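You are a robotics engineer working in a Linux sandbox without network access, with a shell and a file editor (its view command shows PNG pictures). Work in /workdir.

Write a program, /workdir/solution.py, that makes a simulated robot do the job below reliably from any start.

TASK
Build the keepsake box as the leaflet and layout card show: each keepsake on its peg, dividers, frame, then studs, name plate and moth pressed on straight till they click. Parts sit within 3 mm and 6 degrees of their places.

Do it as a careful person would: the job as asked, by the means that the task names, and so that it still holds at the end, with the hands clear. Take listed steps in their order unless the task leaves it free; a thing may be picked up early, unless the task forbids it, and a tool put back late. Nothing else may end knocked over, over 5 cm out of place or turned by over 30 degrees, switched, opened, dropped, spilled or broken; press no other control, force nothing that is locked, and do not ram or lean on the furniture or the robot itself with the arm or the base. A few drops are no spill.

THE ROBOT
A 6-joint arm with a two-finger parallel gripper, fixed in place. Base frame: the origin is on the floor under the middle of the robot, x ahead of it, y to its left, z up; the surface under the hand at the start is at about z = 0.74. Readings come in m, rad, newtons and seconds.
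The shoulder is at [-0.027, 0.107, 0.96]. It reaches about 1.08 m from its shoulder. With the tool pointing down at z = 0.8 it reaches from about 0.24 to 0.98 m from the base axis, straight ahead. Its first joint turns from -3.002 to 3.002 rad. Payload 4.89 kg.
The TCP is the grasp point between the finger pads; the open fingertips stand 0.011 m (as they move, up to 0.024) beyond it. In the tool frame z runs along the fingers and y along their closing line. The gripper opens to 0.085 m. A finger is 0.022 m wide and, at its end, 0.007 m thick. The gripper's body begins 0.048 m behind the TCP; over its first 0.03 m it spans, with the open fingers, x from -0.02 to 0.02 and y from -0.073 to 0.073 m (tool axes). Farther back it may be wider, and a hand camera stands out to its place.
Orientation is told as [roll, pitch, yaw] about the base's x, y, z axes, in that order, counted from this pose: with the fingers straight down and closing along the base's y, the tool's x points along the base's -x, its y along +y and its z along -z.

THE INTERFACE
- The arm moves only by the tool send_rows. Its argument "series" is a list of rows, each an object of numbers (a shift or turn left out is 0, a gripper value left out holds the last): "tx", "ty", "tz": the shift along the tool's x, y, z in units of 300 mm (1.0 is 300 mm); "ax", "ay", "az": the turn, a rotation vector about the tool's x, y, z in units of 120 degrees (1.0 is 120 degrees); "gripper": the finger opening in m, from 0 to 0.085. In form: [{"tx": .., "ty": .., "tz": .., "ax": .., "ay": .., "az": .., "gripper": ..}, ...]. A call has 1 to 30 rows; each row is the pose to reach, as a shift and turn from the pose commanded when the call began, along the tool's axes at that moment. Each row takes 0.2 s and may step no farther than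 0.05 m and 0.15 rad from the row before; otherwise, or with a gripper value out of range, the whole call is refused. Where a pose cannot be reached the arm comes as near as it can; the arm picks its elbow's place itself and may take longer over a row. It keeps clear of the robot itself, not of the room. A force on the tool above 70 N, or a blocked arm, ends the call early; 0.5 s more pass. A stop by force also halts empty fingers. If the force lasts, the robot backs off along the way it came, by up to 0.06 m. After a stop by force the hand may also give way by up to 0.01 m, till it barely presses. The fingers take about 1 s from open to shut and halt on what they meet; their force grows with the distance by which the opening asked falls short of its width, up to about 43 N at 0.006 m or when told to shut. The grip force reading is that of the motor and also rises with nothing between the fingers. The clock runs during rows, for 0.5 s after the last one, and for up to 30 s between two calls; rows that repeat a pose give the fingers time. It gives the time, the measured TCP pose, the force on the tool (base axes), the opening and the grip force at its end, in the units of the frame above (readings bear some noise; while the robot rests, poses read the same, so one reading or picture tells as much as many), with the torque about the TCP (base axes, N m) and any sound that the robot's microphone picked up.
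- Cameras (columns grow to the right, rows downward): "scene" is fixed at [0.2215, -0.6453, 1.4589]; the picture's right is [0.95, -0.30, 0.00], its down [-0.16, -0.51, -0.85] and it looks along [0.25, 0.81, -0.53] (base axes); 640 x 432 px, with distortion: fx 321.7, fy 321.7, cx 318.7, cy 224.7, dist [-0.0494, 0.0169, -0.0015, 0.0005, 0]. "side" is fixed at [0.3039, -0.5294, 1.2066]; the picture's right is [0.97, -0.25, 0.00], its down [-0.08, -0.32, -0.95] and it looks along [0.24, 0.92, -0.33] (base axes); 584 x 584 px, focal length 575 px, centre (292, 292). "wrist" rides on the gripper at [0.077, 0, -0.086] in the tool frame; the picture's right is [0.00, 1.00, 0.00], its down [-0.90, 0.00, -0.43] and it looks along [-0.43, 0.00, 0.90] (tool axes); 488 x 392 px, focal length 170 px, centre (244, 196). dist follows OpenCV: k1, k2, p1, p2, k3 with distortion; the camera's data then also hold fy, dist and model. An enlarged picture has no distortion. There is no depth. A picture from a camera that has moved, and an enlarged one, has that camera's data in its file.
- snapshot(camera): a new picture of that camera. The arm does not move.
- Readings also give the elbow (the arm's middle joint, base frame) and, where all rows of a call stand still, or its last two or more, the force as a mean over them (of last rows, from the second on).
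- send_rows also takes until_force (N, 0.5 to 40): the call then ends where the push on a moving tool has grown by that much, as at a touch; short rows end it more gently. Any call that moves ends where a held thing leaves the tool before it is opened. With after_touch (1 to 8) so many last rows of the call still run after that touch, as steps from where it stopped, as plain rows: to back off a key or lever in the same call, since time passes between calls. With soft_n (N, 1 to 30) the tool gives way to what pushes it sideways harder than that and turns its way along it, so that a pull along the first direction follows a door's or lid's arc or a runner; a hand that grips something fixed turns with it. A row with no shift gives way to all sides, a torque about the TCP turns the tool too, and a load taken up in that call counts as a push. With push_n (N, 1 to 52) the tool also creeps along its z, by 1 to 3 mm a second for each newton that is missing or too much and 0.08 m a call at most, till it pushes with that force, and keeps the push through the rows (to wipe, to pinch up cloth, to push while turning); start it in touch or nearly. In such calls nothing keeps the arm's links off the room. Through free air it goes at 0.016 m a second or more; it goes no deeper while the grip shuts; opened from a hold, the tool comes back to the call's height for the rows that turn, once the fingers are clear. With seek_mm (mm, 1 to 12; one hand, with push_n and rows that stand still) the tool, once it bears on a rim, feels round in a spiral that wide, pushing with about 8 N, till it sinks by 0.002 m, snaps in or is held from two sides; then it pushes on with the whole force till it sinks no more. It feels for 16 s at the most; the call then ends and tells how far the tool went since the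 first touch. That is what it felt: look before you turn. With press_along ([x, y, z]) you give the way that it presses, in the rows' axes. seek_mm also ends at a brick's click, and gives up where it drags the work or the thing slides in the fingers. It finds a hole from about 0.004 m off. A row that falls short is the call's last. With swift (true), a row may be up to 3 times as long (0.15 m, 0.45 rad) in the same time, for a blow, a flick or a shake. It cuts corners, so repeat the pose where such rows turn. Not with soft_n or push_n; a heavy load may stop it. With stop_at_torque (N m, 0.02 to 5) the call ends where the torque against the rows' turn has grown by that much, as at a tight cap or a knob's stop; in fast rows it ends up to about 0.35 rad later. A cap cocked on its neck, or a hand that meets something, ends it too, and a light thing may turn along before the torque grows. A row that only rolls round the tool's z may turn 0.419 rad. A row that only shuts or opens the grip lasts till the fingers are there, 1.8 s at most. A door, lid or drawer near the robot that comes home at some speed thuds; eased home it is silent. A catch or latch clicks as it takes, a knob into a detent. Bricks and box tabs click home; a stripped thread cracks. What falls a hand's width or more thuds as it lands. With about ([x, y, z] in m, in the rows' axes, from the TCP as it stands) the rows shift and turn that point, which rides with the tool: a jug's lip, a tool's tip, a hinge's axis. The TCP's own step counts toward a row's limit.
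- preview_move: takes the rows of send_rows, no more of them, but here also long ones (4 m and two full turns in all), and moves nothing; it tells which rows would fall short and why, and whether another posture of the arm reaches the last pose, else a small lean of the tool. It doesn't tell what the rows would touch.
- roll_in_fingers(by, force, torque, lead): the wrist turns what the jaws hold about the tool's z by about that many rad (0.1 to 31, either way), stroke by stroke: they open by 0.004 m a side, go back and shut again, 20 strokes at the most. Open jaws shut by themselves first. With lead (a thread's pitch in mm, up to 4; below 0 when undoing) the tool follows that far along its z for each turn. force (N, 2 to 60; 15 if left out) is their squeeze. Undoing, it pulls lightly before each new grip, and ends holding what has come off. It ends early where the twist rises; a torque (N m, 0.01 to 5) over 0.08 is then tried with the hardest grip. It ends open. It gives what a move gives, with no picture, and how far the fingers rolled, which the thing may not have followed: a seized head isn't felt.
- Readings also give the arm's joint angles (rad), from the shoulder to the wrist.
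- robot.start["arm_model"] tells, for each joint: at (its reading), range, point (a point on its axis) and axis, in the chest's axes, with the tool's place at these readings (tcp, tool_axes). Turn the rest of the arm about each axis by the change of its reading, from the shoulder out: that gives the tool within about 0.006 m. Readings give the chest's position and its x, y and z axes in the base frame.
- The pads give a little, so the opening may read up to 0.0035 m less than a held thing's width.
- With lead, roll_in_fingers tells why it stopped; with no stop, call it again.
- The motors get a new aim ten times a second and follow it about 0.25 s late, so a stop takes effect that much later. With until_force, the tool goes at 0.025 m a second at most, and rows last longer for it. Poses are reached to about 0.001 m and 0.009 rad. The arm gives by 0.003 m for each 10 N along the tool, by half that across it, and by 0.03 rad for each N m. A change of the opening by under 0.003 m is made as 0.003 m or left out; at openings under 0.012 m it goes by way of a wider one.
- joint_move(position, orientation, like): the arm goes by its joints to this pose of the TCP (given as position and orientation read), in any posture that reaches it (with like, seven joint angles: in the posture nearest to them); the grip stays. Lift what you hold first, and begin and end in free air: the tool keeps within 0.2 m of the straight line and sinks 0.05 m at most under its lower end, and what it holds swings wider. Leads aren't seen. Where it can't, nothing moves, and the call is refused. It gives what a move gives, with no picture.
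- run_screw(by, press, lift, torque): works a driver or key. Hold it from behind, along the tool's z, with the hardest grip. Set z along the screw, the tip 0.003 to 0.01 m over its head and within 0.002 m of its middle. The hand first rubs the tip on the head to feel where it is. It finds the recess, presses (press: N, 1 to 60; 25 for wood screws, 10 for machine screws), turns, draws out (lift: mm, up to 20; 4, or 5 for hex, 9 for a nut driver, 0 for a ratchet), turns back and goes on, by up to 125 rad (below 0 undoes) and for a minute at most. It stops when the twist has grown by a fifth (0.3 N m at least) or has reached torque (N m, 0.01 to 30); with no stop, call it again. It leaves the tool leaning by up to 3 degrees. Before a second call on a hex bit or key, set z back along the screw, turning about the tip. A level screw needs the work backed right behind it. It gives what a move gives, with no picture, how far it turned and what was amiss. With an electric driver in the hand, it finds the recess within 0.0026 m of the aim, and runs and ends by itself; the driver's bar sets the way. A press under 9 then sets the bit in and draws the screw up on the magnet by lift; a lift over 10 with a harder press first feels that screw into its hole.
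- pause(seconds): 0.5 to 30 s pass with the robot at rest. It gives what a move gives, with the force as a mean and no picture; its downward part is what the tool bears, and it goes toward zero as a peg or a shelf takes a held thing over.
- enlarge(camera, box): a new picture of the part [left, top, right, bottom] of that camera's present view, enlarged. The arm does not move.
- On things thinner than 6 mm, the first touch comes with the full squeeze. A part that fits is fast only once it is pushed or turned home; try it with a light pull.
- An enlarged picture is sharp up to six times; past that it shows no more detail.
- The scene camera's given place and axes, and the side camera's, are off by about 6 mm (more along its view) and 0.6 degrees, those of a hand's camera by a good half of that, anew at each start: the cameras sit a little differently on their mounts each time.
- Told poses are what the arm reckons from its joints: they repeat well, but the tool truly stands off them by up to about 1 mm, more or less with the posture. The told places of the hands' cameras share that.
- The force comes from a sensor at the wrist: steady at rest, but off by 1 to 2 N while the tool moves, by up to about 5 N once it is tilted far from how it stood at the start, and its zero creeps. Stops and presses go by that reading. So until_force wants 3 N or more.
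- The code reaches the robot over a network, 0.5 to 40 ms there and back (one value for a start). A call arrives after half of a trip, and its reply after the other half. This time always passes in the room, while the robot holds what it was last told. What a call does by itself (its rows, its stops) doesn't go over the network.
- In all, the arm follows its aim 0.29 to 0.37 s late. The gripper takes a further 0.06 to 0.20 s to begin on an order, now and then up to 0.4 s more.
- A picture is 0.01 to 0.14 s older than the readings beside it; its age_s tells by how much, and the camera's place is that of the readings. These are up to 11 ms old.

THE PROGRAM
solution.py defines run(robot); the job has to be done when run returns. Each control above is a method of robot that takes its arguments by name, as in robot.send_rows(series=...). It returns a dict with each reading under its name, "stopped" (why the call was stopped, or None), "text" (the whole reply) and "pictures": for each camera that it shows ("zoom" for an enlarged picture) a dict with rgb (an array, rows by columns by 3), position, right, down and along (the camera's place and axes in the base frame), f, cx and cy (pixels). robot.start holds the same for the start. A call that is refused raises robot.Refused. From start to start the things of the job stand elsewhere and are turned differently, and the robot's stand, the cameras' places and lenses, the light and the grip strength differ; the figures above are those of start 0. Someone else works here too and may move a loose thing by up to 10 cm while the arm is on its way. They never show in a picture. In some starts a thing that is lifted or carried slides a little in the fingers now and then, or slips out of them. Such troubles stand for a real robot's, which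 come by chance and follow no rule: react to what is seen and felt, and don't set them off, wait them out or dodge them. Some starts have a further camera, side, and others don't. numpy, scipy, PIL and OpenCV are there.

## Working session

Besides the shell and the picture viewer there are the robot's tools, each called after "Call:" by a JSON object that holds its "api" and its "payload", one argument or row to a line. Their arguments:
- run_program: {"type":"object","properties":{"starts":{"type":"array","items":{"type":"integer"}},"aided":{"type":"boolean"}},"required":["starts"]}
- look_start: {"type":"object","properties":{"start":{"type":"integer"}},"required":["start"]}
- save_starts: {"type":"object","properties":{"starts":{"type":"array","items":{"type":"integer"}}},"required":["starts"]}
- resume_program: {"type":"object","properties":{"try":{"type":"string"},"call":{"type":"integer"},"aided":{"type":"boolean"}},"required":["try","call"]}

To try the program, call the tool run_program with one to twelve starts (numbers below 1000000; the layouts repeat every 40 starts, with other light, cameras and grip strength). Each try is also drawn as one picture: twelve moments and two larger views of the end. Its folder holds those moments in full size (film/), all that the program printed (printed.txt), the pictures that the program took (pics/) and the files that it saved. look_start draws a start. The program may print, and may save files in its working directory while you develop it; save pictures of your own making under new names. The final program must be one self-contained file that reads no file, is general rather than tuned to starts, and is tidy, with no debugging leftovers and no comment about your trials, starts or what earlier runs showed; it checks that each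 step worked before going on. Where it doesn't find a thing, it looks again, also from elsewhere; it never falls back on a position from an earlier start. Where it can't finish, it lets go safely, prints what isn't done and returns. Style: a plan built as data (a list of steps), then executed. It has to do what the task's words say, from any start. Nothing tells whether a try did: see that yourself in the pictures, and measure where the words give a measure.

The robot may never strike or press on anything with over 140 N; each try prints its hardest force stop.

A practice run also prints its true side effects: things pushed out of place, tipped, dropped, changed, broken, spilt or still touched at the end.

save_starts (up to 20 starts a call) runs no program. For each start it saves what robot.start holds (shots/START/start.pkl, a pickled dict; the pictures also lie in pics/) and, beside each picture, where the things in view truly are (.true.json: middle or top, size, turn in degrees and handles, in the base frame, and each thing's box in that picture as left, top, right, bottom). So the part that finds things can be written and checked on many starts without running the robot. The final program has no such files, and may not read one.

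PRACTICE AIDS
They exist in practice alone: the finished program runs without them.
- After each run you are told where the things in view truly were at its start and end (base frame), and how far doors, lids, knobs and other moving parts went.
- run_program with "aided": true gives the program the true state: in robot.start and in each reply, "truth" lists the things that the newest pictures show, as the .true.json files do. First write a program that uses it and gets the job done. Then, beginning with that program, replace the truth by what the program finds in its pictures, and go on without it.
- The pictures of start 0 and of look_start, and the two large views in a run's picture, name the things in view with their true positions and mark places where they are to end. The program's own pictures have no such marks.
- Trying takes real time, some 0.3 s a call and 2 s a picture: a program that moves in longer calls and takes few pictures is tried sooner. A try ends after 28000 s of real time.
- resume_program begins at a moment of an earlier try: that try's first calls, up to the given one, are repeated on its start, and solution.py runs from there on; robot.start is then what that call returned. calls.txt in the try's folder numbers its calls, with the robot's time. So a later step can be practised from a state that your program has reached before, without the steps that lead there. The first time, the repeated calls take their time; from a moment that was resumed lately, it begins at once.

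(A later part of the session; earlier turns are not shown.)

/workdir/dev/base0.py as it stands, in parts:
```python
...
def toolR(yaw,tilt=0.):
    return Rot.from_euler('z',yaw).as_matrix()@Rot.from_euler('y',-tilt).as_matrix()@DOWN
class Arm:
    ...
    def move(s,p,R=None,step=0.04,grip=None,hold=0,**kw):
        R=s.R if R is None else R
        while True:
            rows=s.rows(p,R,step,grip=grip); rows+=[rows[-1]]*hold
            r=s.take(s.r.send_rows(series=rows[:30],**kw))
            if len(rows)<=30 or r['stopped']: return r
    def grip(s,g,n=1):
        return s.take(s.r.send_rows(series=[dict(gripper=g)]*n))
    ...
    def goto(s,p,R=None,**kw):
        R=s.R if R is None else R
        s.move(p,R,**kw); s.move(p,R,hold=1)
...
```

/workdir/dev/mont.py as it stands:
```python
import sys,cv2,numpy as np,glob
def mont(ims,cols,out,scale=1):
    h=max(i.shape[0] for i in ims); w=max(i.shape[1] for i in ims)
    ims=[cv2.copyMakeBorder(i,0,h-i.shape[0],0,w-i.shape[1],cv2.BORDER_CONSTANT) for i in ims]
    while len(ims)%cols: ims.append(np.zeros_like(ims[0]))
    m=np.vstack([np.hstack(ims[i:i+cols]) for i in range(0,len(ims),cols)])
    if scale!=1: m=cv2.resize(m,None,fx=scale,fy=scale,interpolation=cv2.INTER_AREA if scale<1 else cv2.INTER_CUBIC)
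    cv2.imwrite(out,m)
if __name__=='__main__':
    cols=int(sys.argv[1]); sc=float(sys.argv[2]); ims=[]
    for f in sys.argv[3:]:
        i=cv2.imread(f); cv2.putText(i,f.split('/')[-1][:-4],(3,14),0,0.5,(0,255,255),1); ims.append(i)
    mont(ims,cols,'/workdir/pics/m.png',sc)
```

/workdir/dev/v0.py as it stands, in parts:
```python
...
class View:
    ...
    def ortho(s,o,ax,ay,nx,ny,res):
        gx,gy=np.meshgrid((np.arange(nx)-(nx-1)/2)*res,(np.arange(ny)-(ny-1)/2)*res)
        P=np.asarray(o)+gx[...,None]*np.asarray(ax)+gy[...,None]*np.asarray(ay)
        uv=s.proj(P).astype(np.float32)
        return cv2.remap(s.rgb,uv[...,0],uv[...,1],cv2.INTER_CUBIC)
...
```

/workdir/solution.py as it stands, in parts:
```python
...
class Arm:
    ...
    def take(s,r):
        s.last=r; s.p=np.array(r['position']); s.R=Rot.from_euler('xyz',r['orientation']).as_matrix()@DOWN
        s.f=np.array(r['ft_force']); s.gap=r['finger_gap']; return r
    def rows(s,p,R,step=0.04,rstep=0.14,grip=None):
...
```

View /workdir/pics/m.png

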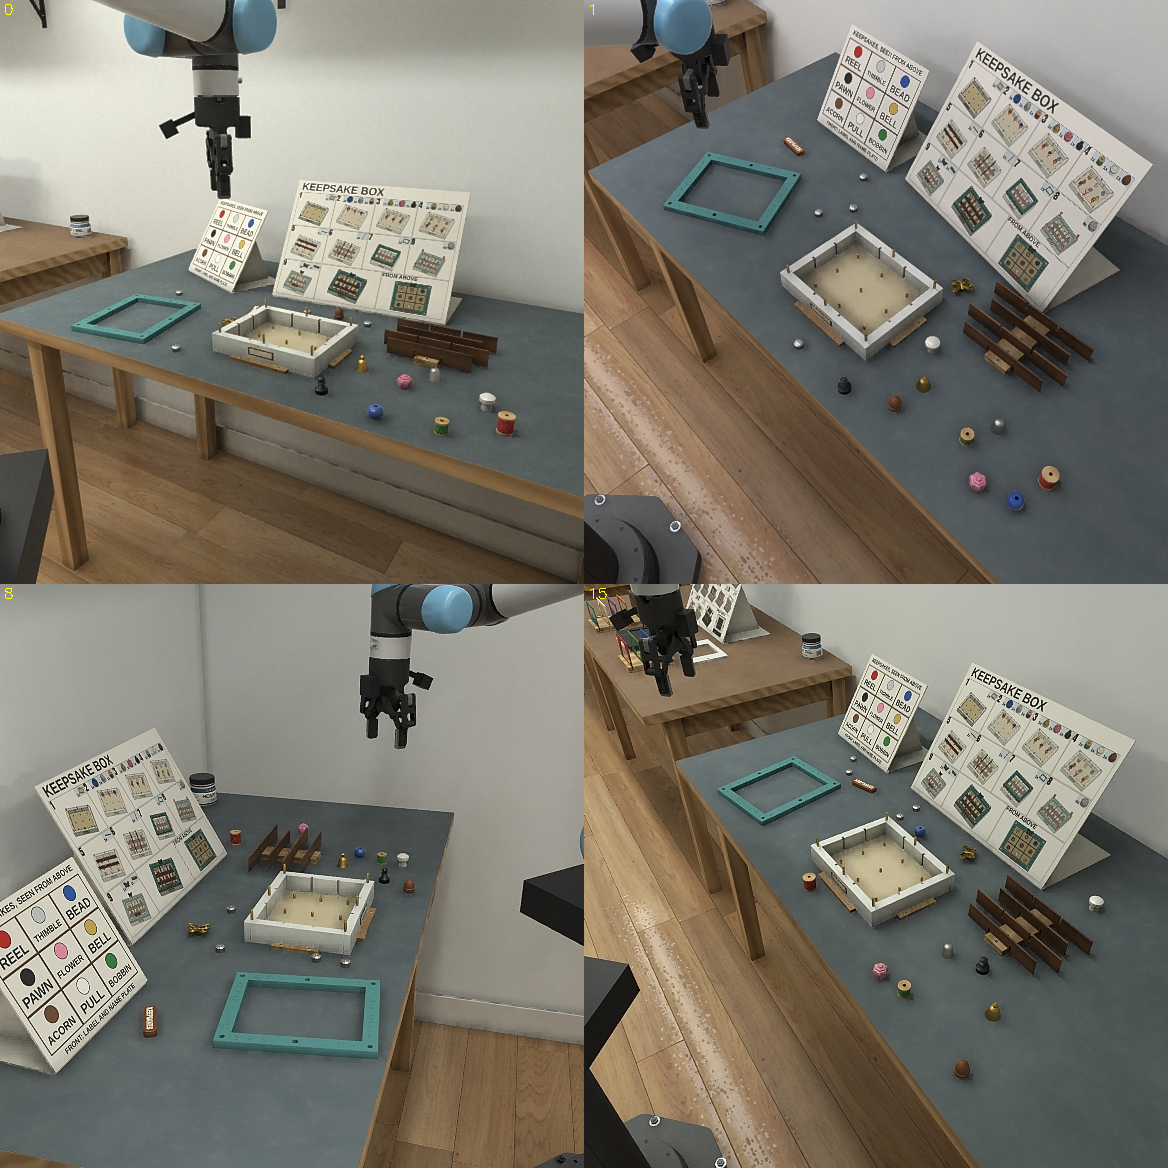

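```bash
cd /workdir; cat dev/base0.py > solution.py; cat >> solution.py <<'E'
def run(robot):
    a=Arm(robot); L=[]
    c=robot.start['pictures']['side']; C=np.array(c['position'])
    P=np.array([0.55,-0.05,1.05]); d=P-C; az=np.arctan2(d[1],d[0])
    a.move([0.43,0.47,1.1]); a.move(P)
    for yaw,g in ((az-np.pi/2,0.085),(az,0.085),(az,0.036),(az,0.01),(az+np.pi/2-0.8,0.036)):
        a.goto(P,toolR(yaw),grip=g); a.grip(g)
        q=P+[0,0,0.11]-C; u=c['cx']+c['f']*(q@c['right'])/(q@c['along']); v=c['cy']+c['f']*(q@c['down'])/(q@c['along'])
        r=robot.enlarge(camera='side',box=[float(max(0,min(u-160,264))),float(max(0,v-160)),float(max(0,min(u-160,264))+320),float(max(0,v-160)+320)])
        L.append((dict(r['pictures']['zoom']),a.p,a.R,a.gap))
    pickle.dump(L,open('tool.pkl','wb'))
E
```

```text
(no output)
```

Call:
{"api": "run_program", "payload": {
  "starts": [0]
}}

```text
start 0: the program ran to its end; ended at 24 s after 22 calls; force stops 0; side effects: none; picture: runs/014_start0/film.png
truly, at the start (base frame, m): long divider middle [0.805, 0.364, 0.76], turned -45.0 degrees; short divider middle [0.781, 0.34, 0.76], turned -45.0 degrees; long divider middle [0.855, 0.414, 0.76], turned -45.0 degrees; short divider middle [0.83, 0.389, 0.76], turned -45.0 degrees; red thread reel middle [0.786, 0.106, 0.754], turned -2.0 degrees; silver thimble middle [0.763, 0.28, 0.752], turned -10.0 degrees; blue melon bead middle [0.617, 0.189, 0.75], turned 100.0 degrees; chess pawn middle [0.56, 0.285, 0.755], turned -172.0 degrees; clay flower middle [0.701, 0.268, 0.751], turned -169.0 degrees; brass bell middle [0.656, 0.348, 0.754], turned -34.0 degrees; wooden acorn middle [0.696, 0.596, 0.754], turned -41.0 degrees; china drawer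 pull middle [0.796, 0.171, 0.752], turned -158.0 degrees; green thread bobbin middle [0.694, 0.126, 0.75], turned -178.0 degrees; face frame middle [0.27, 0.699, 0.746], turned 54.0 degrees; corner stud middle [0.366, 0.842, 0.745], turned 40.0 degrees; corner stud middle [0.741, 0.538, 0.745], turned 121.0 degrees
truly, at the end (base frame, m): long divider middle [0.805, 0.364, 0.76], turned -45.0 degrees; short divider middle [0.781, 0.34, 0.76], turned -45.0 degrees; long divider middle [0.855, 0.414, 0.76], turned -45.0 degrees; short divider middle [0.83, 0.389, 0.76], turned -45.0 degrees; red thread reel middle [0.786, 0.106, 0.754], turned -2.0 degrees; silver thimble middle [0.763, 0.28, 0.752], turned -10.0 degrees; blue melon bead middle [0.617, 0.189, 0.75], turned 100.0 degrees; chess pawn middle [0.56, 0.285, 0.755], turned -172.0 degrees; clay flower middle [0.701, 0.268, 0.751], turned -169.0 degrees; brass bell middle [0.656, 0.348, 0.754], turned -34.0 degrees; wooden acorn middle [0.696, 0.596, 0.754], turned -41.0 degrees; china drawer pull middle [0.796, 0.171, 0.752], turned -158.0 degrees; green thread bobbin middle [0.694, 0.126, 0.75], turned -178.0 degrees; face frame middle [0.27, 0.699, 0.746], turned 54.0 degrees; corner stud middle [0.366, 0.842, 0.745], turned 40.0 degrees; corner stud middle [0.636, 0.637, 0.745], turned -133.0 degrees
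```

```bash
cd /workdir; python3 - <<'E'
import pickle,cv2,sys,numpy as np
sys.path.insert(0,'dev')
from mont import mont
from v0 import View
L=pickle.load(open('runs/014_start0/tool.pkl','rb'))
ims=[]
for k,(pic,p,R,g) in enumerate(L[:4]):
    v=View(pic); ax=R[:,0] if k==0 else R[:,1]
    im=v.ortho(p+[0,0,0.11],ax,[0,0,-1],560,640,0.0005)[...,::-1].copy()
    im=(255*(im/255)**0.6).astype(np.uint8)
    for x in range(-120,121,20):
        cv2.line(im,(280+2*x,0),(280+2*x,640),(0,200,255) if x else (0,0,255),1); cv2.putText(im,str(x),(270+2*x,630),0,0.35,(0,0,255),1)
    for z in range(-40,261,20):
        cv2.line(im,(0,320+220-2*z),(560,320+220-2*z),(0,200,255) if z else (0,0,255),1); cv2.putText(im,str(z),(2,538-2*z),0,0.35,(0,0,255),1)
    ims.append(im)
mont(ims,2,'pics/m.png',1.3)
E
```

```text
(no output)
```

View /workdir/pics/m.png

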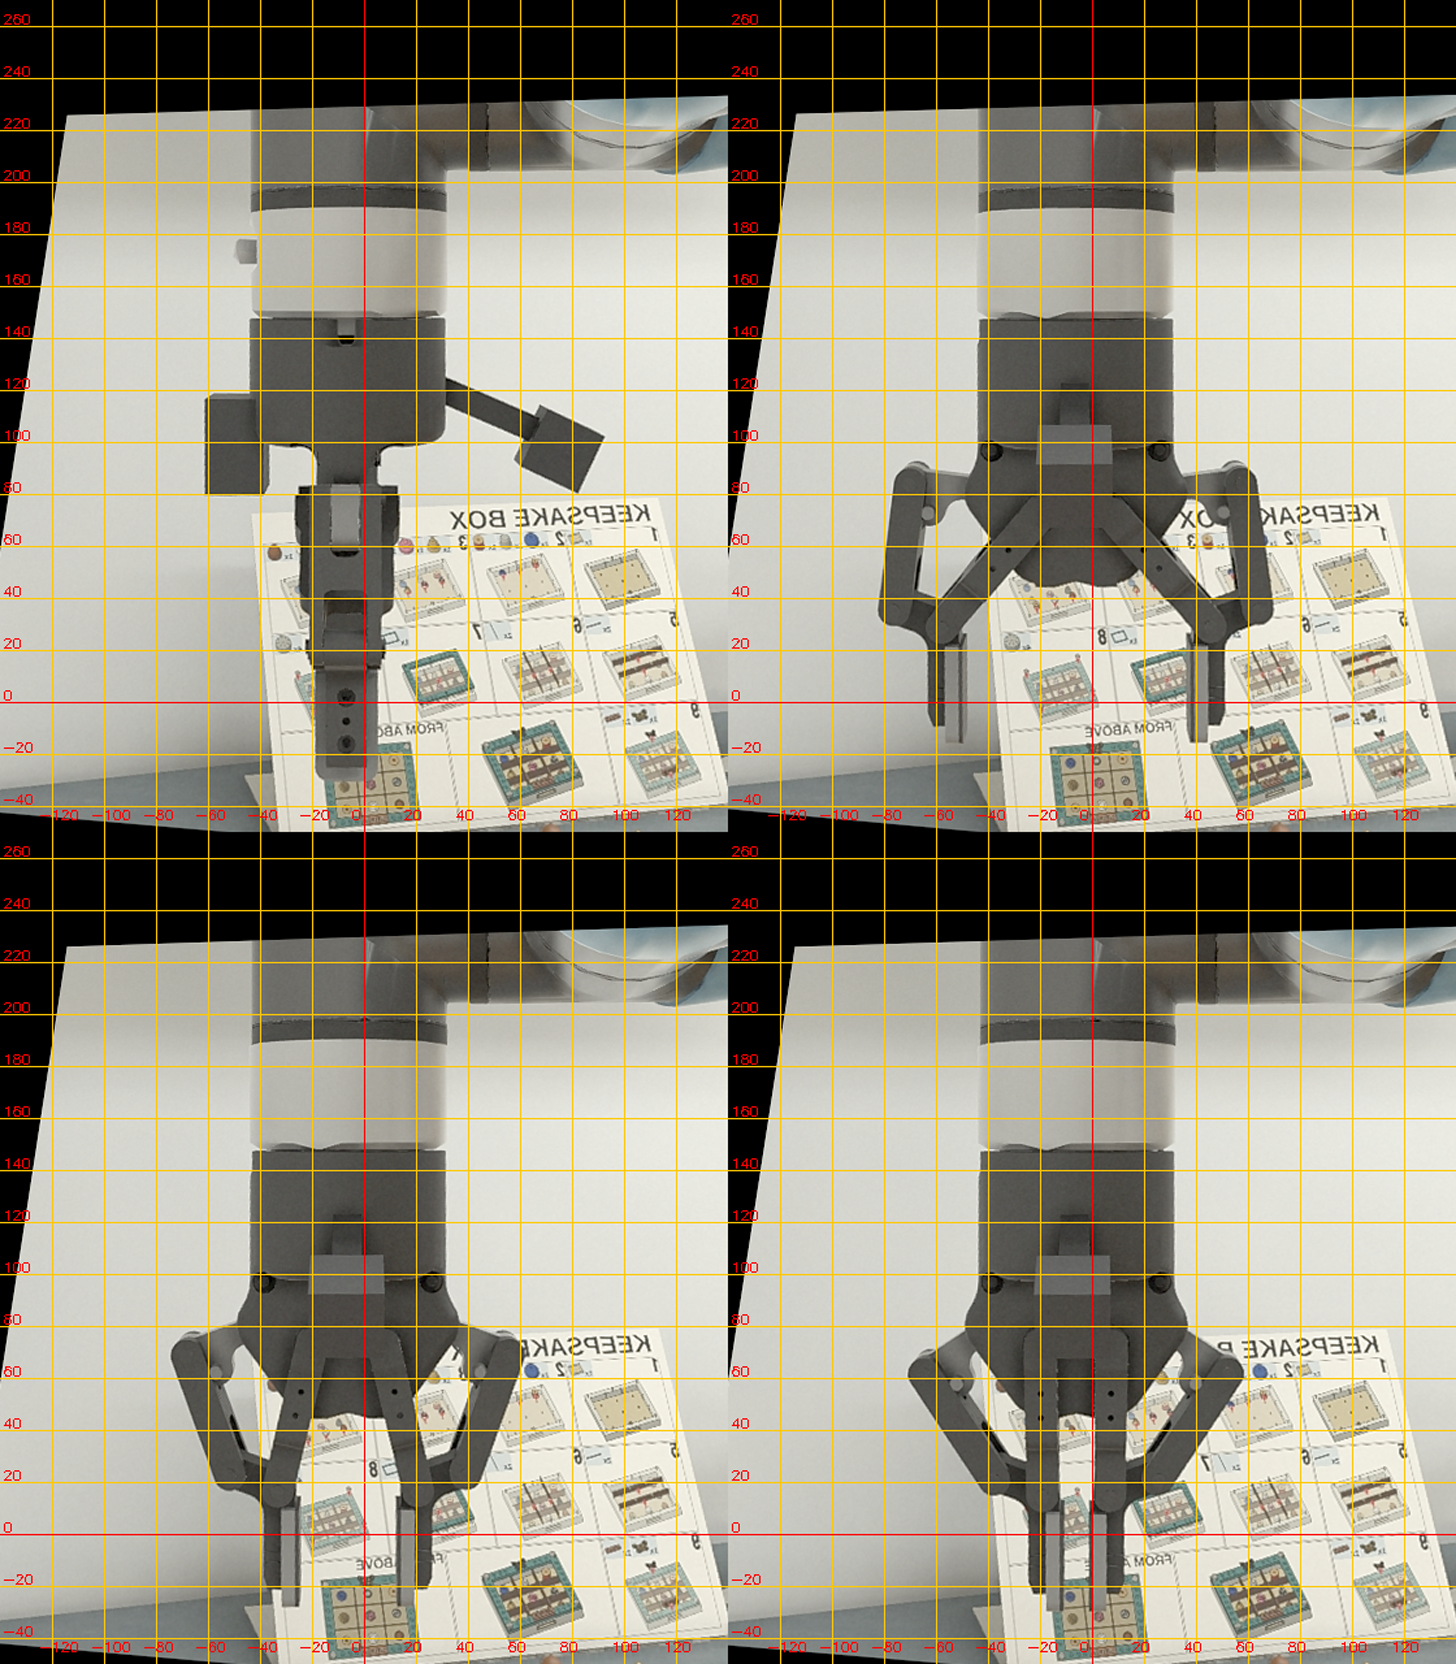

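```bash
cd /workdir
python3 - <<'E'
import pickle,numpy as np
for n in range(20):
    s=pickle.load(open(f'/workdir/shots/{n}/start.pkl','rb')); m=s['arm_model']; P=np.array(m['point'])
    print(n,s['chest position'],P[0],s['position'],s['orientation'][2],s['pictures']['wrist']['f'],s['pictures']['wrist']['rgb'].shape,'dist' in s['pictures']['wrist'], round(np.linalg.norm(P[6]-m['tcp']),4))
E
```

```text
0 [0.0001, 0.0001, 0.96] [0.06 0.   0.  ] [0.4285, 0.4718, 1.0547] 0.002 169.5 (392, 488, 3) False 0.142
1 [-0.0001, 0.0002, 0.9601] [0.06 0.   0.  ] [0.3553, 0.5383, 0.9871] -0.002 169.5 (392, 488, 3) False 0.1421
2 [-0.0001, -0.0, 0.9601] [0.06 0.   0.  ] [0.2894, 0.5254, 1.0762] 0.0 169.5 (392, 488, 3) False 0.1421
3 [0.0001, -0.0, 0.9601] [0.06 0.   0.  ] [0.2887, 0.35, 1.0698] 0.002 169.5 (392, 488, 3) False 0.142
4 [0.0001, -0.0001, 0.96] [0.06 0.   0.  ] [0.3177, 0.5473, 0.9868] 0.002 169.5 (392, 488, 3) False 0.142
5 [-0.0, 0.0002, 0.9599] [0.06 0.   0.  ] [0.429, 0.4318, 1.0712] 0.0 169.5 (392, 488, 3) False 0.1421
6 [-0.0, 0.0, 0.9601] [0.06 0.   0.  ] [0.5409, 0.3305, 1.0327] 0.0 169.5 (392, 488, 3) False 0.1421
7 [-0.0, 0.0, 0.9599] [0.06 0.   0.  ] [0.4903, 0.3707, 1.0098] 0.0 169.5 (392, 488, 3) False 0.142
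8 [0.0003, 0.0001, 0.9602] [0.06 0.   0.  ] [0.2738, -0.5002, 1.0122] 0.0 169.5 (392, 488, 3) False 0.1421
9 [-0.0, 0.0001, 0.9601] [0.06 0.   0.  ] [0.6252, 0.1661, 0.9918] -0.002 169.5 (392, 488, 3) False 0.1421
10 [-0.0001, 0.0001, 0.96] [0.06 0.   0.  ] [0.5534, 0.0782, 1.0252] 0.002 169.5 (392, 488, 3) False 0.1421
11 [-0.0, 0.0001, 0.9601] [0.06 0.   0.  ] [0.5803, 0.1155, 1.0265] 0.0 169.5 (392, 488, 3) False 0.142
12 [0.0, -0.0001, 0.96] [0.06 0.   0.  ] [0.5249, 0.3748, 1.0818] 0.0 169.5 (392, 488, 3) False 0.142
13 [-0.0002, 0.0001, 0.9599] [0.06 0.   0.  ] [0.5737, 0.2009, 1.0928] 0.0 169.5 (392, 488, 3) False 0.142
14 [0.0001, -0.0001, 0.96] [0.06 0.   0.  ] [0.5937, -0.1637, 1.0655] 0.002 169.5 (392, 488, 3) False 0.142
15 [-0.0003, -0.0001, 0.9599] [0.06 0.   0.  ] [0.0771, 0.5796, 1.0501] 0.0 169.5 (392, 488, 3) False 0.142
16 [-0.0002, -0.0001, 0.96] [0.06 0.   0.  ] [0.5469, 0.123, 0.9893] 0.0 169.5 (392, 488, 3) False 0.1421
17 [0.0001, -0.0001, 0.9599] [0.06 0.   0.  ] [0.5255, 0.2851, 1.0773] 0.0 169.5 (392, 488, 3) False 0.142
18 [0.0, 0.0001, 0.96] [0.06 0.   0.  ] [0.3622, 0.3604, 1.0458] 0.0 169.5 (392, 488, 3) False 0.142
19 [-0.0002, 0.0, 0.9601] [0.06 0.   0.  ] [0.5101, 0.2547, 1.0276] -0.003 169.5 (392, 488, 3) False 0.142
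```

```bash
cd /workdir; cat > dev/p1_core.py <<'E'
"""Builds the keepsake box with the hand's camera and the wrist's force sensor.

Lengths are in mm and angles in rad. The box's axes: x along its length, y from its
label toward the leaflet, z up from the middle of its underside.
"""
from dataclasses import dataclass, field
from itertools import product

import cv2
import numpy as np
from scipy.optimize import least_squares, linear_sum_assignment
from scipy.spatial.transform import Rotation

X, Y, Z = np.eye(3)
DEG = np.pi / 180


class Trouble(Exception):
    """A step did not go as it should; it can be tried again."""


# ---------------------------------------------------------------- geometry

def turn(vector):
    return Rotation.from_rotvec(vector).as_matrix()


def rotvec(matrix):
    return Rotation.from_matrix(matrix).as_rotvec()


def wrap(angle, period=2 * np.pi):
    return (angle + period / 2) % period - period / 2


def unit(v):
    return v / np.maximum(np.linalg.norm(v, axis=-1, keepdims=True), 1e-9)


def level(angle):
    """The level direction at this bearing."""
    return np.array([np.cos(angle), np.sin(angle), 0.0])


def bearing(v):
    return np.arctan2(v[1], v[0])


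def apart(a, b):
    """The distance between two points, seen from above."""
    return np.hypot(a[0] - b[0], a[1] - b[1])


class Pose:
    """A place p and axes R. `a @ b` chains poses or maps points."""

    def __init__(self, p=(0, 0, 0), R=None):
        self.p = np.array(p, float)
        self.R = np.eye(3) if R is None else R

    def __matmul__(self, other):
        if isinstance(other, Pose):
            return Pose(self @ other.p, self.R @ other.R)
        return np.asarray(other, float) @ self.R.T + self.p

    def __add__(self, shift):
        return Pose(self.p + shift, self.R)

    def inv(self):
        return Pose(-self.R.T @ self.p, self.R.T)

    def at_height(self, z):
        return Pose((self.p[0], self.p[1], z), self.R)

    @property
    def yaw(self):
        return bearing(self.R[:, 0])


def flat(p, yaw=0.0):
    return Pose(p, turn(yaw * Z))


@dataclass
class Block:
    """A cuboid whose upright edges may be rounded."""
    pose: Pose
    half: np.ndarray
    radius: float = 0.0

    def moved(self, pose):
        return Block(pose @ self.pose, self.half, self.radius)

    def corners(self):
        return self.pose @ (np.array(list(product((-1, 1), repeat=3))) * self.half)

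    def skin(self, pitch):
        """Points all over its surface."""
        ticks = [np.linspace(-1, 1, int(np.ceil(2 * h / pitch)) + 1) for h in self.half]
        grid = np.stack(np.meshgrid(*ticks), -1).reshape(-1, 3)
        points = grid[np.abs(grid).max(1) > 0.999] * self.half
        if self.radius:
            core = np.clip(points[:, :2], self.radius - self.half[:2], self.half[:2] - self.radius)
            over = points[:, :2] - core
            length = np.maximum(np.linalg.norm(over, axis=1, keepdims=True), self.radius)
            points[:, :2] = core + over * self.radius / length
        return self.pose @ points

    def distance(self, points):
        """How far the points are outside it (below 0 inside)."""
        q = np.abs((points - self.pose.p) @ self.pose.R) - self.half
        side = outside(q[..., 0] + self.radius, q[..., 1] + self.radius) - self.radius
        return outside(side, q[..., 2])


def outside(a, b):
    return np.hypot(np.maximum(a, 0), np.maximum(b, 0)) + np.minimum(np.maximum(a, b), 0)


def block(xs, ys, zs, radius=0.0):
    spans = np.array([xs, ys, zs], float)
    return Block(Pose(spans.mean(1)), np.ptp(spans, axis=1) / 2, radius)


def post(x, y, radius, zs):
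    return block((x - radius, x + radius), (y - radius, y + radius), zs, radius)


# ---------------------------------------------------------------- the arm and its hand

DOWN = np.diag([-1.0, 1.0, -1.0])
SHOULDER = np.array([60.0, 0.0, 960.0])
ARM_LENGTH, ARM_OFFSET, WRIST_OFFSET, HAND_LENGTH = 812.0, 134.0, 100.0, 242.0
ROLL_LIMIT = 2.95
CAMERA = Pose((77, 0, -87), np.array([[0, 1, 0], [-0.9027, 0, -0.4303], [-0.4303, 0, 0.9027]]).T)
WIDEST = 85.0


def tool_axes(yaw, lean=0.0, side=0.0):
    """The tool's axes; a lean swings the fingertips away from the camera's side."""
    return Rotation.from_euler("xyz", (side, -lean, yaw)).as_matrix() @ DOWN


def posture(pose):
    """The arm's bearing, its stretch and the wrist's roll at this tool pose."""
    wrist = pose.p - HAND_LENGTH * pose.R[:, 2] - SHOULDER
    swing = bearing(wrist) - np.arcsin(min(1.0, ARM_OFFSET / np.hypot(*wrist[:2])))
    link = unit(np.cross(level(swing + np.pi / 2), pose.R[:, 2]))
    joint = wrist + WRIST_OFFSET * link
    roll = np.arctan2(-link @ pose.R[:, 1], link @ pose.R[:, 0])
    return swing, np.hypot(joint @ level(swing), joint[2]), roll


def reachable(pose):
    _, stretch, roll = posture(pose)
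    return 250 < stretch < ARM_LENGTH and abs(roll) < ROLL_LIMIT


def tip_length(gap):
    """How far the fingertips stand beyond the tool point."""
    return np.interp(gap, (0, 24, 40, 62, 85), (23.5, 23.5, 22.2, 17.8, 10.4))


def finger_blocks(gap):
    tip, inner = tip_length(gap), gap / 2
    blocks = []
    for s in (-1, 1):
        blocks += [block((-11, 11), (s * inner, s * (inner + 7.5)), (tip - 38, tip)),
                   block((-11, 11), (s * inner, s * (inner + 13.5)), (tip - 38, tip - 6)),
                   block((-19, 19), (s * inner, s * (inner + 16)), (tip - 56, tip - 38)),
                   block((-14, 14), (s * inner, s * (inner + 34)), (tip - 56, tip - 43)),
                   block((-20, 20), (s * 8, s * (inner / 2 + 44)), (-60, tip - 56))]
    return blocks


BODY_BLOCKS = [block((-20, 20), (-72, 72), (-100, -48)),
               post(0, 0, 39, (-280, -100)),
               block((-56, -30), (-22, 22), (-124, -83)),
               Block(CAMERA @ Pose((0, 0, -14)), np.array([15.0, 14.0, 13.0]))]


def path(start, goal, step):
    """Poses from start to goal; the wrist rolls the way that stays in its range."""
    angles = []
    for pose in (start, goal):
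        side, pitch, yaw = Rotation.from_matrix(pose.R @ DOWN).as_euler("xyz")
        swing = posture(pose)[0]
        angles.append(np.array([swing + wrap(yaw - swing), -pitch, side]))
    change = angles[1] - angles[0]
    count = max(1, int(np.ceil(max(np.linalg.norm(goal.p - start.p) / step, np.abs(change).sum() / 0.14))))
    return [Pose(start.p + (goal.p - start.p) * t, tool_axes(*(angles[0] + change * t)))
            for t in np.arange(1, count + 1) / count]


class Hand:
    """Moves the tool to poses in the base frame and keeps the latest readings."""

    def __init__(self, robot):
        self.robot = robot
        self.read(robot.start)
        self.aim = self.pose

    def read(self, reply):
        self.pose = Pose(1000 * np.array(reply["position"]),
                         Rotation.from_euler("xyz", reply["orientation"]).as_matrix() @ DOWN)
        self.gap = 1000 * reply["finger_gap"]
        self.force = np.array(reply["ft_force"])
        self.clicked = "snap" in reply["text"] or "click" in reply["text"]
        self.stopped = reply["stopped"]

    def send(self, poses, gap=None, **options):
        """Runs through the poses; False if the robot stopped on the way."""
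        for first in range(0, len(poses), 20):
            part = poses[first:first + 20]
            rows = []
            for pose in part:
                step = self.aim.inv() @ pose
                values = np.r_[step.p / 300, rotvec(step.R) / (120 * DEG)]
                rows.append(dict(zip(("tx", "ty", "tz", "ax", "ay", "az"), map(float, values))))
                if gap is not None:
                    rows[-1]["gripper"] = float(gap) / 1000
            self.read(self.robot.send_rows(series=rows, **options))
            self.aim = self.pose if self.stopped else part[-1]
            if self.stopped:
                return False
        return True

    def move(self, *goals, step=40, gap=None):
        poses = [self.aim]
        for goal in goals:
            poses += path(poses[-1], goal, step)
        if not self.send(poses[1:] + poses[-1:], gap):
            raise Trouble("a move was stopped: " + self.stopped)

    def settle(self, goal):
        """Goes to the goal exactly. The arm ignores very small steps, so it comes from aside."""
        for _ in range(3):
            aside = Pose(goal.p + 3 * Z, turn(0.025 * Z) @ goal.R)
            self.move(aside, aside, goal)
            self.aim = self.pose
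            miss = goal.inv() @ self.pose
            if np.linalg.norm(miss.p) < 0.5 and np.linalg.norm(rotvec(miss.R)) < 0.004:
                break

    def feel(self, goal, force, step=5):
        """Goes slowly toward the goal; True if it met this force before it got there."""
        if self.send(path(self.aim, goal, step), until_force=force):
            return False
        if "force" not in self.stopped:
            raise Trouble("a move was stopped: " + self.stopped)
        return True

    def grip(self, gap):
        self.send([self.aim], gap)


# ---------------------------------------------------------------- the hand's camera

PICTURE = np.array([488.0, 392.0])
FOCAL = 169.5


class View:
    """One picture with the place it was taken from."""

    def __init__(self, picture, hand, eye):
        self.eye, self.tool, self.gap = eye, hand.pose, hand.gap
        axes = np.array([picture["right"], picture["down"], picture["along"]]).T
        self.told = Pose(1000 * np.array(picture["position"]), turn(rotvec(axes)))
        self.f = picture["f"]
        self.centre = np.array([picture["cx"], picture["cy"]]) - 0.5
        self.rgb = picture["rgb"]
        self.smooth = cv2.GaussianBlur(self.rgb.astype(np.float32), (0, 0), 0.8)
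        self.open = np.ones(self.rgb.shape[:2], np.uint8)
        for part in finger_blocks(hand.gap) + BODY_BLOCKS[:1]:
            self.cover(Block(self.tool @ part.pose, part.half + 1.0).corners())

    @property
    def pose(self):
        return self.told @ self.eye.error

    def cover(self, corners):
        """Marks what lies behind this convex body as hidden."""
        hull = cv2.convexHull(np.clip(self.project(corners), -3e4, 3e4).astype(np.int32))
        cv2.fillConvexPoly(self.open, hull, 0)

    def project(self, points):
        pose = self.pose
        q = (np.asarray(points) - pose.p) @ pose.R
        return self.centre + self.f * q[..., :2] / np.maximum(q[..., 2:], 1.0)

    def scale(self, point):
        """Pixels to a mm at this point."""
        pose = self.pose
        return self.f / max((point - pose.p) @ pose.R[:, 2], 1.0)

    def sample(self, uv, image=None):
        uv = np.asarray(uv, np.float32)
        grid = uv.reshape(-1, uv.shape[-2], 2)
        values = cv2.remap(self.smooth if image is None else image, grid, None, cv2.INTER_LINEAR)
        return values.reshape(uv.shape[:-1] + values.shape[2:])

    def sees(self, uv):
        return self.sample(uv, self.open) > 0

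    def edges(self, uv, normals, reach, key=None):
        """The strongest edge along each normal within reach. With a key, the colour
        weighted by it has to fall along the normal."""
        steps = np.linspace(-1, 1, 2 * int(min(reach, 15) * 2 + 2) + 1) * (reach + 1)
        line = uv[:, None] + steps[:, None] * normals[:, None]
        along = normals[:, None, ::-1] * (1, -1)
        colours = sum(self.sample(line + k * along) for k in (-1.2, 0, 1.2)) / 3
        fall = (colours[:, :-2] - colours[:, 2:]) / (steps[2] - steps[0])
        strength = np.linalg.norm(fall, axis=2) if key is None else fall @ unit(np.array(key, float))
        steps = steps[1:-1]
        best = 1 + np.argmax((strength * np.exp(-0.5 * (steps / reach) ** 2))[:, 1:-1], 1)
        a, b, c = (strength[np.arange(len(uv)), best + k] for k in (-1, 0, 1))
        peak = np.clip(0.5 * (a - c) / np.minimum(a - 2 * b + c, -1e-6), -1, 1)
        offset = steps[best] + peak * (steps[1] - steps[0])
        seen = self.sees(line).all(1)
        return uv + offset[:, None] * normals, seen, seen & (b > 2.5) & (b >= a) & (b >= c)


@dataclass
class Sheet:
    """A level grid of square cells around a pose, to see pictures from above."""
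    pose: Pose
    size: tuple
    cell: float

    def point(self, column, row):
        shape = np.array(self.size) // self.cell
        x, y = (column - (shape[0] - 1) / 2) * self.cell, (row - (shape[1] - 1) / 2) * self.cell
        return self.pose @ np.stack([x, y, np.zeros_like(x)], -1)

    def draw(self, view):
        """The view's colours on the grid, and which cells it shows."""
        columns, rows = (np.arange(s // self.cell) for s in self.size)
        uv = view.project(self.point(*np.meshgrid(columns, rows)))
        return view.sample(uv), view.sample(uv, cv2.erode(view.open, np.ones((3, 3)), borderValue=0)) > 0


class Eye:
    """The hand's camera; `error` is how it truly sits, counted from how it is told."""

    def __init__(self, robot, hand):
        self.robot, self.hand = robot, hand
        self.error = Pose()

    def wide(self):
        return View(self.robot.snapshot(camera="wrist")["pictures"]["wrist"], self.hand, self)

    def close(self, points):
        """An enlarged picture that takes in these points."""
        q = (self.hand.pose @ CAMERA @ self.error).inv() @ np.array(points)
        uv = np.clip(PICTURE / 2 + FOCAL * q[:, :2] / np.maximum(q[:, 2:], 1.0), 0, PICTURE)
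        half = PICTURE / 2 * np.clip((np.ptp(uv, axis=0) / PICTURE).max(), 1 / 6, 0.98)
        middle = np.clip((uv.min(0) + uv.max(0)) / 2, half, PICTURE - half)
        box = [float(v) for v in np.r_[middle - half, middle + half]]
        return View(self.robot.enlarge(camera="wrist", box=box)["pictures"]["zoom"], self.hand, self)

    def near(self, point, radius):
        return self.close(point + radius * np.r_[np.eye(3)[:2], -np.eye(3)[:2]])


def camera_at(point, axes):
    """The tool pose with these axes that puts the camera at this point."""
    return Pose(point - axes @ CAMERA.p, axes)


E
cat > dev/p2_box.py <<'E'
# ---------------------------------------------------------------- fitting shapes to pictures

class Wire:
    """Straight edges of a thing: (from, to, outward direction, optional facing) each."""

    def __init__(self, lines, key=None, pitch=4.0):
        self.key = key
        rows = []
        for a, b, out in lines:
            a, b = np.array(a, float), np.array(b, float)
            count = max(3, int(np.linalg.norm(b - a) / pitch))
            rows += [(a + (b - a) * t, unit(b - a), out) for t in (np.arange(count) + 0.5) / count]
        self.points, self.tangents, self.outward = np.array(rows, float).transpose(1, 0, 2)

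    def outline(self, view, pose):
        """Its points and their outward normals in the picture."""
        uv = view.project(pose @ self.points)
        along = unit(view.project(pose @ (self.points + 0.1 * self.tangents)) - uv)
        normals = along[:, ::-1] * (1, -1)
        outward = view.project(pose @ (self.points + 0.1 * self.outward)) - uv
        return self.points, normals * np.sign((normals * outward).sum(1, keepdims=True))


def rectangle(hx, hy, z, sign=1, trim=0.0):
    """A level rectangle's sides; with sign -1 the thing lies outside it."""
    return ([((trim - hx, s * hy, z), (hx - trim, s * hy, z), sign * s * Y) for s in (-1, 1)] +
            [((s * hx, trim - hy, z), (s * hx, hy - trim, z), sign * s * X) for s in (-1, 1)])


def nudged(pose, change):
    """The pose shifted by change[:3] and turned about itself by change[3:] in hundredths."""
    return Pose(pose.p + change[:3], turn(change[3:] / 100) @ pose.R)


class Match:
    """The edges that one view shows near a shape's outline."""

    def __init__(self, view, shape, pose, reach):
        points, normals = shape.outline(view, pose)
        self.view, self.scale = view, view.scale(pose.p)
        edges, seen, good = view.edges(view.project(pose @ points), normals,
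                                       max(reach * self.scale, 1.5), shape.key)
        self.points, self.normals, self.edges = points[good], normals[good], edges[good]
        self.seen = seen.sum()

    def misses(self, pose):
        """How far the edges lie outside the outline, in mm."""
        return ((self.edges - self.view.project(pose @ self.points)) * self.normals).sum(1) / self.scale


def fit(views, shape, pose, freedom, reaches):
    """Lays the shape's outline on the edges in the views. `freedom` holds the changes
    allowed, one a row. Gives the pose and the share of the visible outline that fits."""
    freedom = np.array(freedom, float)
    for reach in reaches:
        matches = [Match(view, shape, pose, reach) for view in views]
        if sum(len(m.points) for m in matches) < 8:
            return pose, 0.0

        def misses(x):
            trial = nudged(pose, x[1:] @ freedom)
            return np.concatenate([m.misses(trial) - x[0] for m in matches] + [x[:1] * 2, x[1:] * 0.1])

        best = least_squares(misses, np.zeros(len(freedom) + 1), loss="cauchy", f_scale=reach / 5,
                             diff_step=None, xtol=1e-4, ftol=1e-4)
        pose = nudged(pose, best.x[1:] @ freedom)
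    close = sum((np.abs(m.misses(pose)) < max(0.6, 0.8 / m.scale)).sum() for m in matches)
    return pose, close / max(sum(m.seen for m in matches), 1)


FREE = np.eye(6)
SLIDE, SLIDE_AND_TURN = FREE[:2], FREE[[0, 1, 5]]


# ---------------------------------------------------------------- the box

TABLE = 740.0
FLOOR, RIM, PEG_TOP, PIN_TOP = 6.0, 38.0, 15.0, 58.0
BOX_RIM = Wire(rectangle(111, 91, RIM, trim=4) + rectangle(95, 75, RIM, sign=-1, trim=4), key=(1, 1, 1))
BOX_CORNERS = block((-120, 120), (-100, 100), (RIM, RIM)).corners()
HIGH = TABLE + 410


def spot_box(view):
    """The best match for the box's white rim in a view: its pose and its score."""
    sheet = Sheet(Pose((*view.pose.p[:2], TABLE + RIM)), (1200, 1200), 4.0)
    colours, shown = sheet.draw(view)
    pale = np.sqrt(colours.min(2))
    pale[~shown] = np.median(pale[shown])
    x, y = np.meshgrid(*[np.arange(-42, 43) * sheet.cell] * 2)
    best = (None, -1.0)
    for yaw in np.arange(0, 180, 4) * DEG:
        u, v = np.abs(x * np.cos(yaw) + y * np.sin(yaw)), np.abs(y * np.cos(yaw) - x * np.sin(yaw))
        out = np.maximum(u - 111, v - 91)
        pattern = np.interp(out, (-22, -14, -2, 2), (0.6, 1, 1, 0)).astype(np.float32)
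        scores = cv2.matchTemplate(pale, pattern, cv2.TM_CCOEFF_NORMED, mask=(out < 25).astype(np.float32))
        scores[~np.isfinite(scores) | ~shown[42:-42, 42:-42] | (scores > 1)] = 0
        _, score, _, (column, row) = cv2.minMaxLoc(scores)
        if score > best[1]:
            best = (flat(sheet.point(column + 42.0, row + 42.0) - RIM * Z, yaw), score)
    return best


def find_box(hand, eye):
    """Looks down from high up, farther and farther to the sides, till it sees the box."""
    start = bearing(hand.pose.p)
    hand.move(hand.pose.at_height(max(hand.pose.p[2], HIGH - 87)))
    for swing, radius in product((0, -25, 25, -50, 50, -75, 75), (600, 480)):
        way = start + swing * DEG
        hand.move(camera_at(radius * level(way) + HIGH * Z, tool_axes(way)))
        box, score = spot_box(eye.wide())
        if score > 0.7:
            box, share = fit([eye.close(box @ BOX_CORNERS)], BOX_RIM, box, SLIDE_AND_TURN, (10, 5, 3))
            if share > 0.25:
                return box if box.R[:, 1] @ box.p > 0 else box @ flat((0, 0, 0), np.pi)
    raise Trouble("the box was not found")


def calibrate(hand, eye, box):
    """Finds how the camera sits, and the box's exact pose, from several views of the rim."""
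    views = []
    for x, y, height, yaw, lean, side in ((0, -40, 330, 0, 0, 0), (30, 0, 300, -80, 0, 22), (-30, 0, 300, -80, 10, -22),
                                          (0, -30, 300, 0, -15, 0), (30, 0, 300, 80, 10, 22), (-30, 0, 300, 80, 0, -22),
                                          (0, -20, 220, 0, 5, 0)):
        hand.move(camera_at(box @ (x, y, height), tool_axes(box.yaw + (90 + yaw) * DEG, lean * DEG, side * DEG)))
        views.append(eye.close(box @ BOX_CORNERS))
    for reach in (9, 5, 2.5, 1.2):
        matches = [Match(view, BOX_RIM, box, reach) for view in views]
        error = eye.error

        def misses(x):
            eye.error = nudged(error, x[:6])
            trial = nudged(box, x[6:10] @ FREE[[0, 1, 2, 5]])
            return np.concatenate([m.misses(trial) - x[10] for m in matches])

        x = least_squares(misses, np.zeros(11), loss="cauchy", f_scale=reach / 5).x
        eye.error, box = nudged(error, x[:6]), nudged(box, x[6:10] @ FREE[[0, 1, 2, 5]])
    print('cal', eye.error.p.round(2), (rotvec(eye.error.R) * 1000).round(1), box.p.round(2), round(box.yaw / DEG, 2), 'bias %.2f' % x[10],
          [round(float(np.median(abs(m.misses(box) - x[10]))), 2) for m in matches])
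    return box


E
cat > dev/shim.py <<'E'


# ======== dev shim
import pickle as _pk, atexit as _ae
_VIEWS=[]; _TAG=['']
_vi=View.__init__
def _init(self,picture,hand,eye):
    _vi(self,picture,hand,eye); self.n=len(_VIEWS)
    with open('views.pkl','ab') as f:
        _pk.dump(dict(tag=_TAG[0],pic={k:(cv2.imencode('.png',v)[1] if k=='rgb' else v) for k,v in picture.items()},p=hand.pose.p,R=hand.pose.R,gap=hand.gap,ep=eye.error.p,eR=eye.error.R),f)
    _VIEWS.append(1)
View.__init__=_init
E
cat > dev/t_survey.py <<'E'
def run(robot):
    hand=Hand(robot); eye=Eye(robot,hand)
    _TAG[0]='find'; box=find_box(hand,eye)
    _TAG[0]='cal'; box=calibrate(hand,eye,box)
    _TAG[0]='survey'
    hand.move(hand.pose.at_height(HIGH-87))
    for x,y in ((0,-60),(-330,-60),(-300,110),(0,150),(300,110),(330,-60)):
        spot=box@(x,y,0); cam=spot+(HIGH-TABLE)*Z
        while not reachable(camera_at(cam,tool_axes(box.yaw+np.pi/2))): cam=cam-10*level(bearing(cam))
        hand.move(camera_at(cam,tool_axes(box.yaw+np.pi/2)))
        eye.wide()
        eye.close([box@(x+a,y+b,0) for a in (-210,210) for b in (-130,170)])
    _pk.dump(dict(p=box.p,R=box.R,truth=robot.start.get('truth')),open('box.pkl','wb'))
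E
cat > dev/build.sh <<'E'
#!/bin/bash
# build.sh [extra files]: concatenates the parts (and extras) into solution.py
cd /workdir/dev; cat p[0-9]_*.py "$@" > ../solution.py; python3 -m py_compile ../solution.py
E
chmod +x dev/build.sh; dev/build.sh shim.py t_survey.py
cat > dev/lib.py <<'E'
import glob,pickle,sys,os,json
for _f in sorted(glob.glob('/workdir/dev/p[0-9]_*.py')): exec(compile(open(_f).read(),_f,'exec'))
sys.path.insert(0,'/workdir/dev')
from mont import mont
np.set_printoptions(precision=2,suppress=True,linewidth=170)
class O: pass
def load(folder,tags=None,eye=None):
    out=[]; n=0
    with open(folder+'/views.pkl','rb') as f:
        while True:
            try: d=pickle.load(f)
            except EOFError: break
            n+=1
            if tags is not None and not (tags(n-1,d['tag']) if callable(tags) else (d['tag'] in tags or n-1 in tags)): continue
            h=O(); h.pose=Pose(d['p'],d['R']); h.gap=d['gap']; e=eye or O()
            if eye is None: e.error=Pose(d['ep'],d['eR'])
            d['pic']['rgb']=cv2.imdecode(d['pic']['rgb'],1)
            v=View(d['pic'],h,e); v.tag=d['tag']; v.n=n-1; out.append(v)
    return out
def bgr(v,label=True,mask=False):
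    i=np.ascontiguousarray(v.rgb[...,::-1]).copy()
    if mask: cv2.drawContours(i,cv2.findContours(1-v.open,0,1)[0],-1,(0,0,255),1)
    if label: cv2.putText(i,'%d %s'%(v.n,v.tag),(3,14),0,0.5,(0,255,255),1)
    return i
def show(ims,cols,scale=1): mont(list(ims),cols,'/workdir/pics/m.png',scale)
E
python3 - <<'E'
exec(open('/workdir/dev/lib.py').read())
import time
for n in range(20):
    s=pickle.load(open(f'/workdir/shots/{n}/start.pkl','rb')); r=O(); r.start=s; h=Hand(r); e=Eye(r,h)
    t=time.time(); b,sc=spot_box(View(s['pictures']['wrist'],h,e)); print(n,b.p,round(b.yaw/DEG),round(sc,2),round(time.time()-t,1),np.array(posture(h.pose)),s['joint angles'][0],s['joint angles'][6])
E
```

```text
0 [545.3 478.2 740. ] 136 0.88 0.4 [  0.68 589.16   0.68] 0.682 0.681
1 [500.4 120.9 740. ] 148 0.44 0.4 [  0.85 567.09   0.85] 0.85 0.852
2 [582.5 515.7 740. ] 136 0.83 0.4 [  0.92 580.98   0.92] 0.923 0.922
3 [617.8 400.5 740. ] 132 0.73 0.4 [  0.67 460.46   0.66] 0.667 0.665
4 [574.9 517.7 740. ] 136 0.7 0.4 [  0.91 558.8    0.91] 0.908 0.906
5 [478.1 482.4 740. ] 136 0.73 0.4 [  0.63 573.6    0.63] 0.627 0.627
6 [654.2 440.8 740. ] 136 0.8 0.4 [  0.37 563.91   0.37] 0.37 0.37
7 [543.6 480.8 740. ] 136 0.77 0.4 [  0.47 537.94   0.47] 0.473 0.473
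8 [410.9 -69.7 740. ] 40 0.54 0.4 [ -1.42 518.72  -1.42] -1.415 -1.415
9 [622.4 476.3 740. ] 136 0.74 0.4 [  0.06 546.59   0.06] 0.056 0.058
10 [614.5 412.5 740. ] 136 0.71 0.4 [ -0.11 489.62  -0.12] -0.115 -0.115
11 [581.3 437.9 740. ] 136 0.79 0.4 [ -0.04 517.78  -0.04] -0.037 -0.037
12 [506.1 445.3 740. ] 136 0.77 0.4 [  0.45 603.83   0.45] 0.452 0.452
13 [578.8 375.1 740. ] 136 0.77 0.4 [  0.13 574.24   0.13] 0.127 0.127
14 [ 550.9 -561.3  740. ] 148 0.57 0.4 [ -0.54 562.66  -0.54] -0.541 -0.541
15 [ 34.4 786.3 740. ] 44 0.58 0.4 [  1.31 571.25   1.31] 1.307 1.309
16 [651.8 377.6 740. ] 136 0.61 0.4 [ -0.02 470.16  -0.02] -0.023 -0.023
17 [550.4 479.4 740. ] 136 0.81 0.4 [  0.3  559.26   0.3 ] 0.302 0.302
18 [511.7 510.6 740. ] 136 0.75 0.4 [  0.58 479.79   0.58] 0.583 0.585
19 [515.2 517.1 740. ] 136 0.79 0.4 [  0.25 505.66   0.25] 0.251 0.255
```

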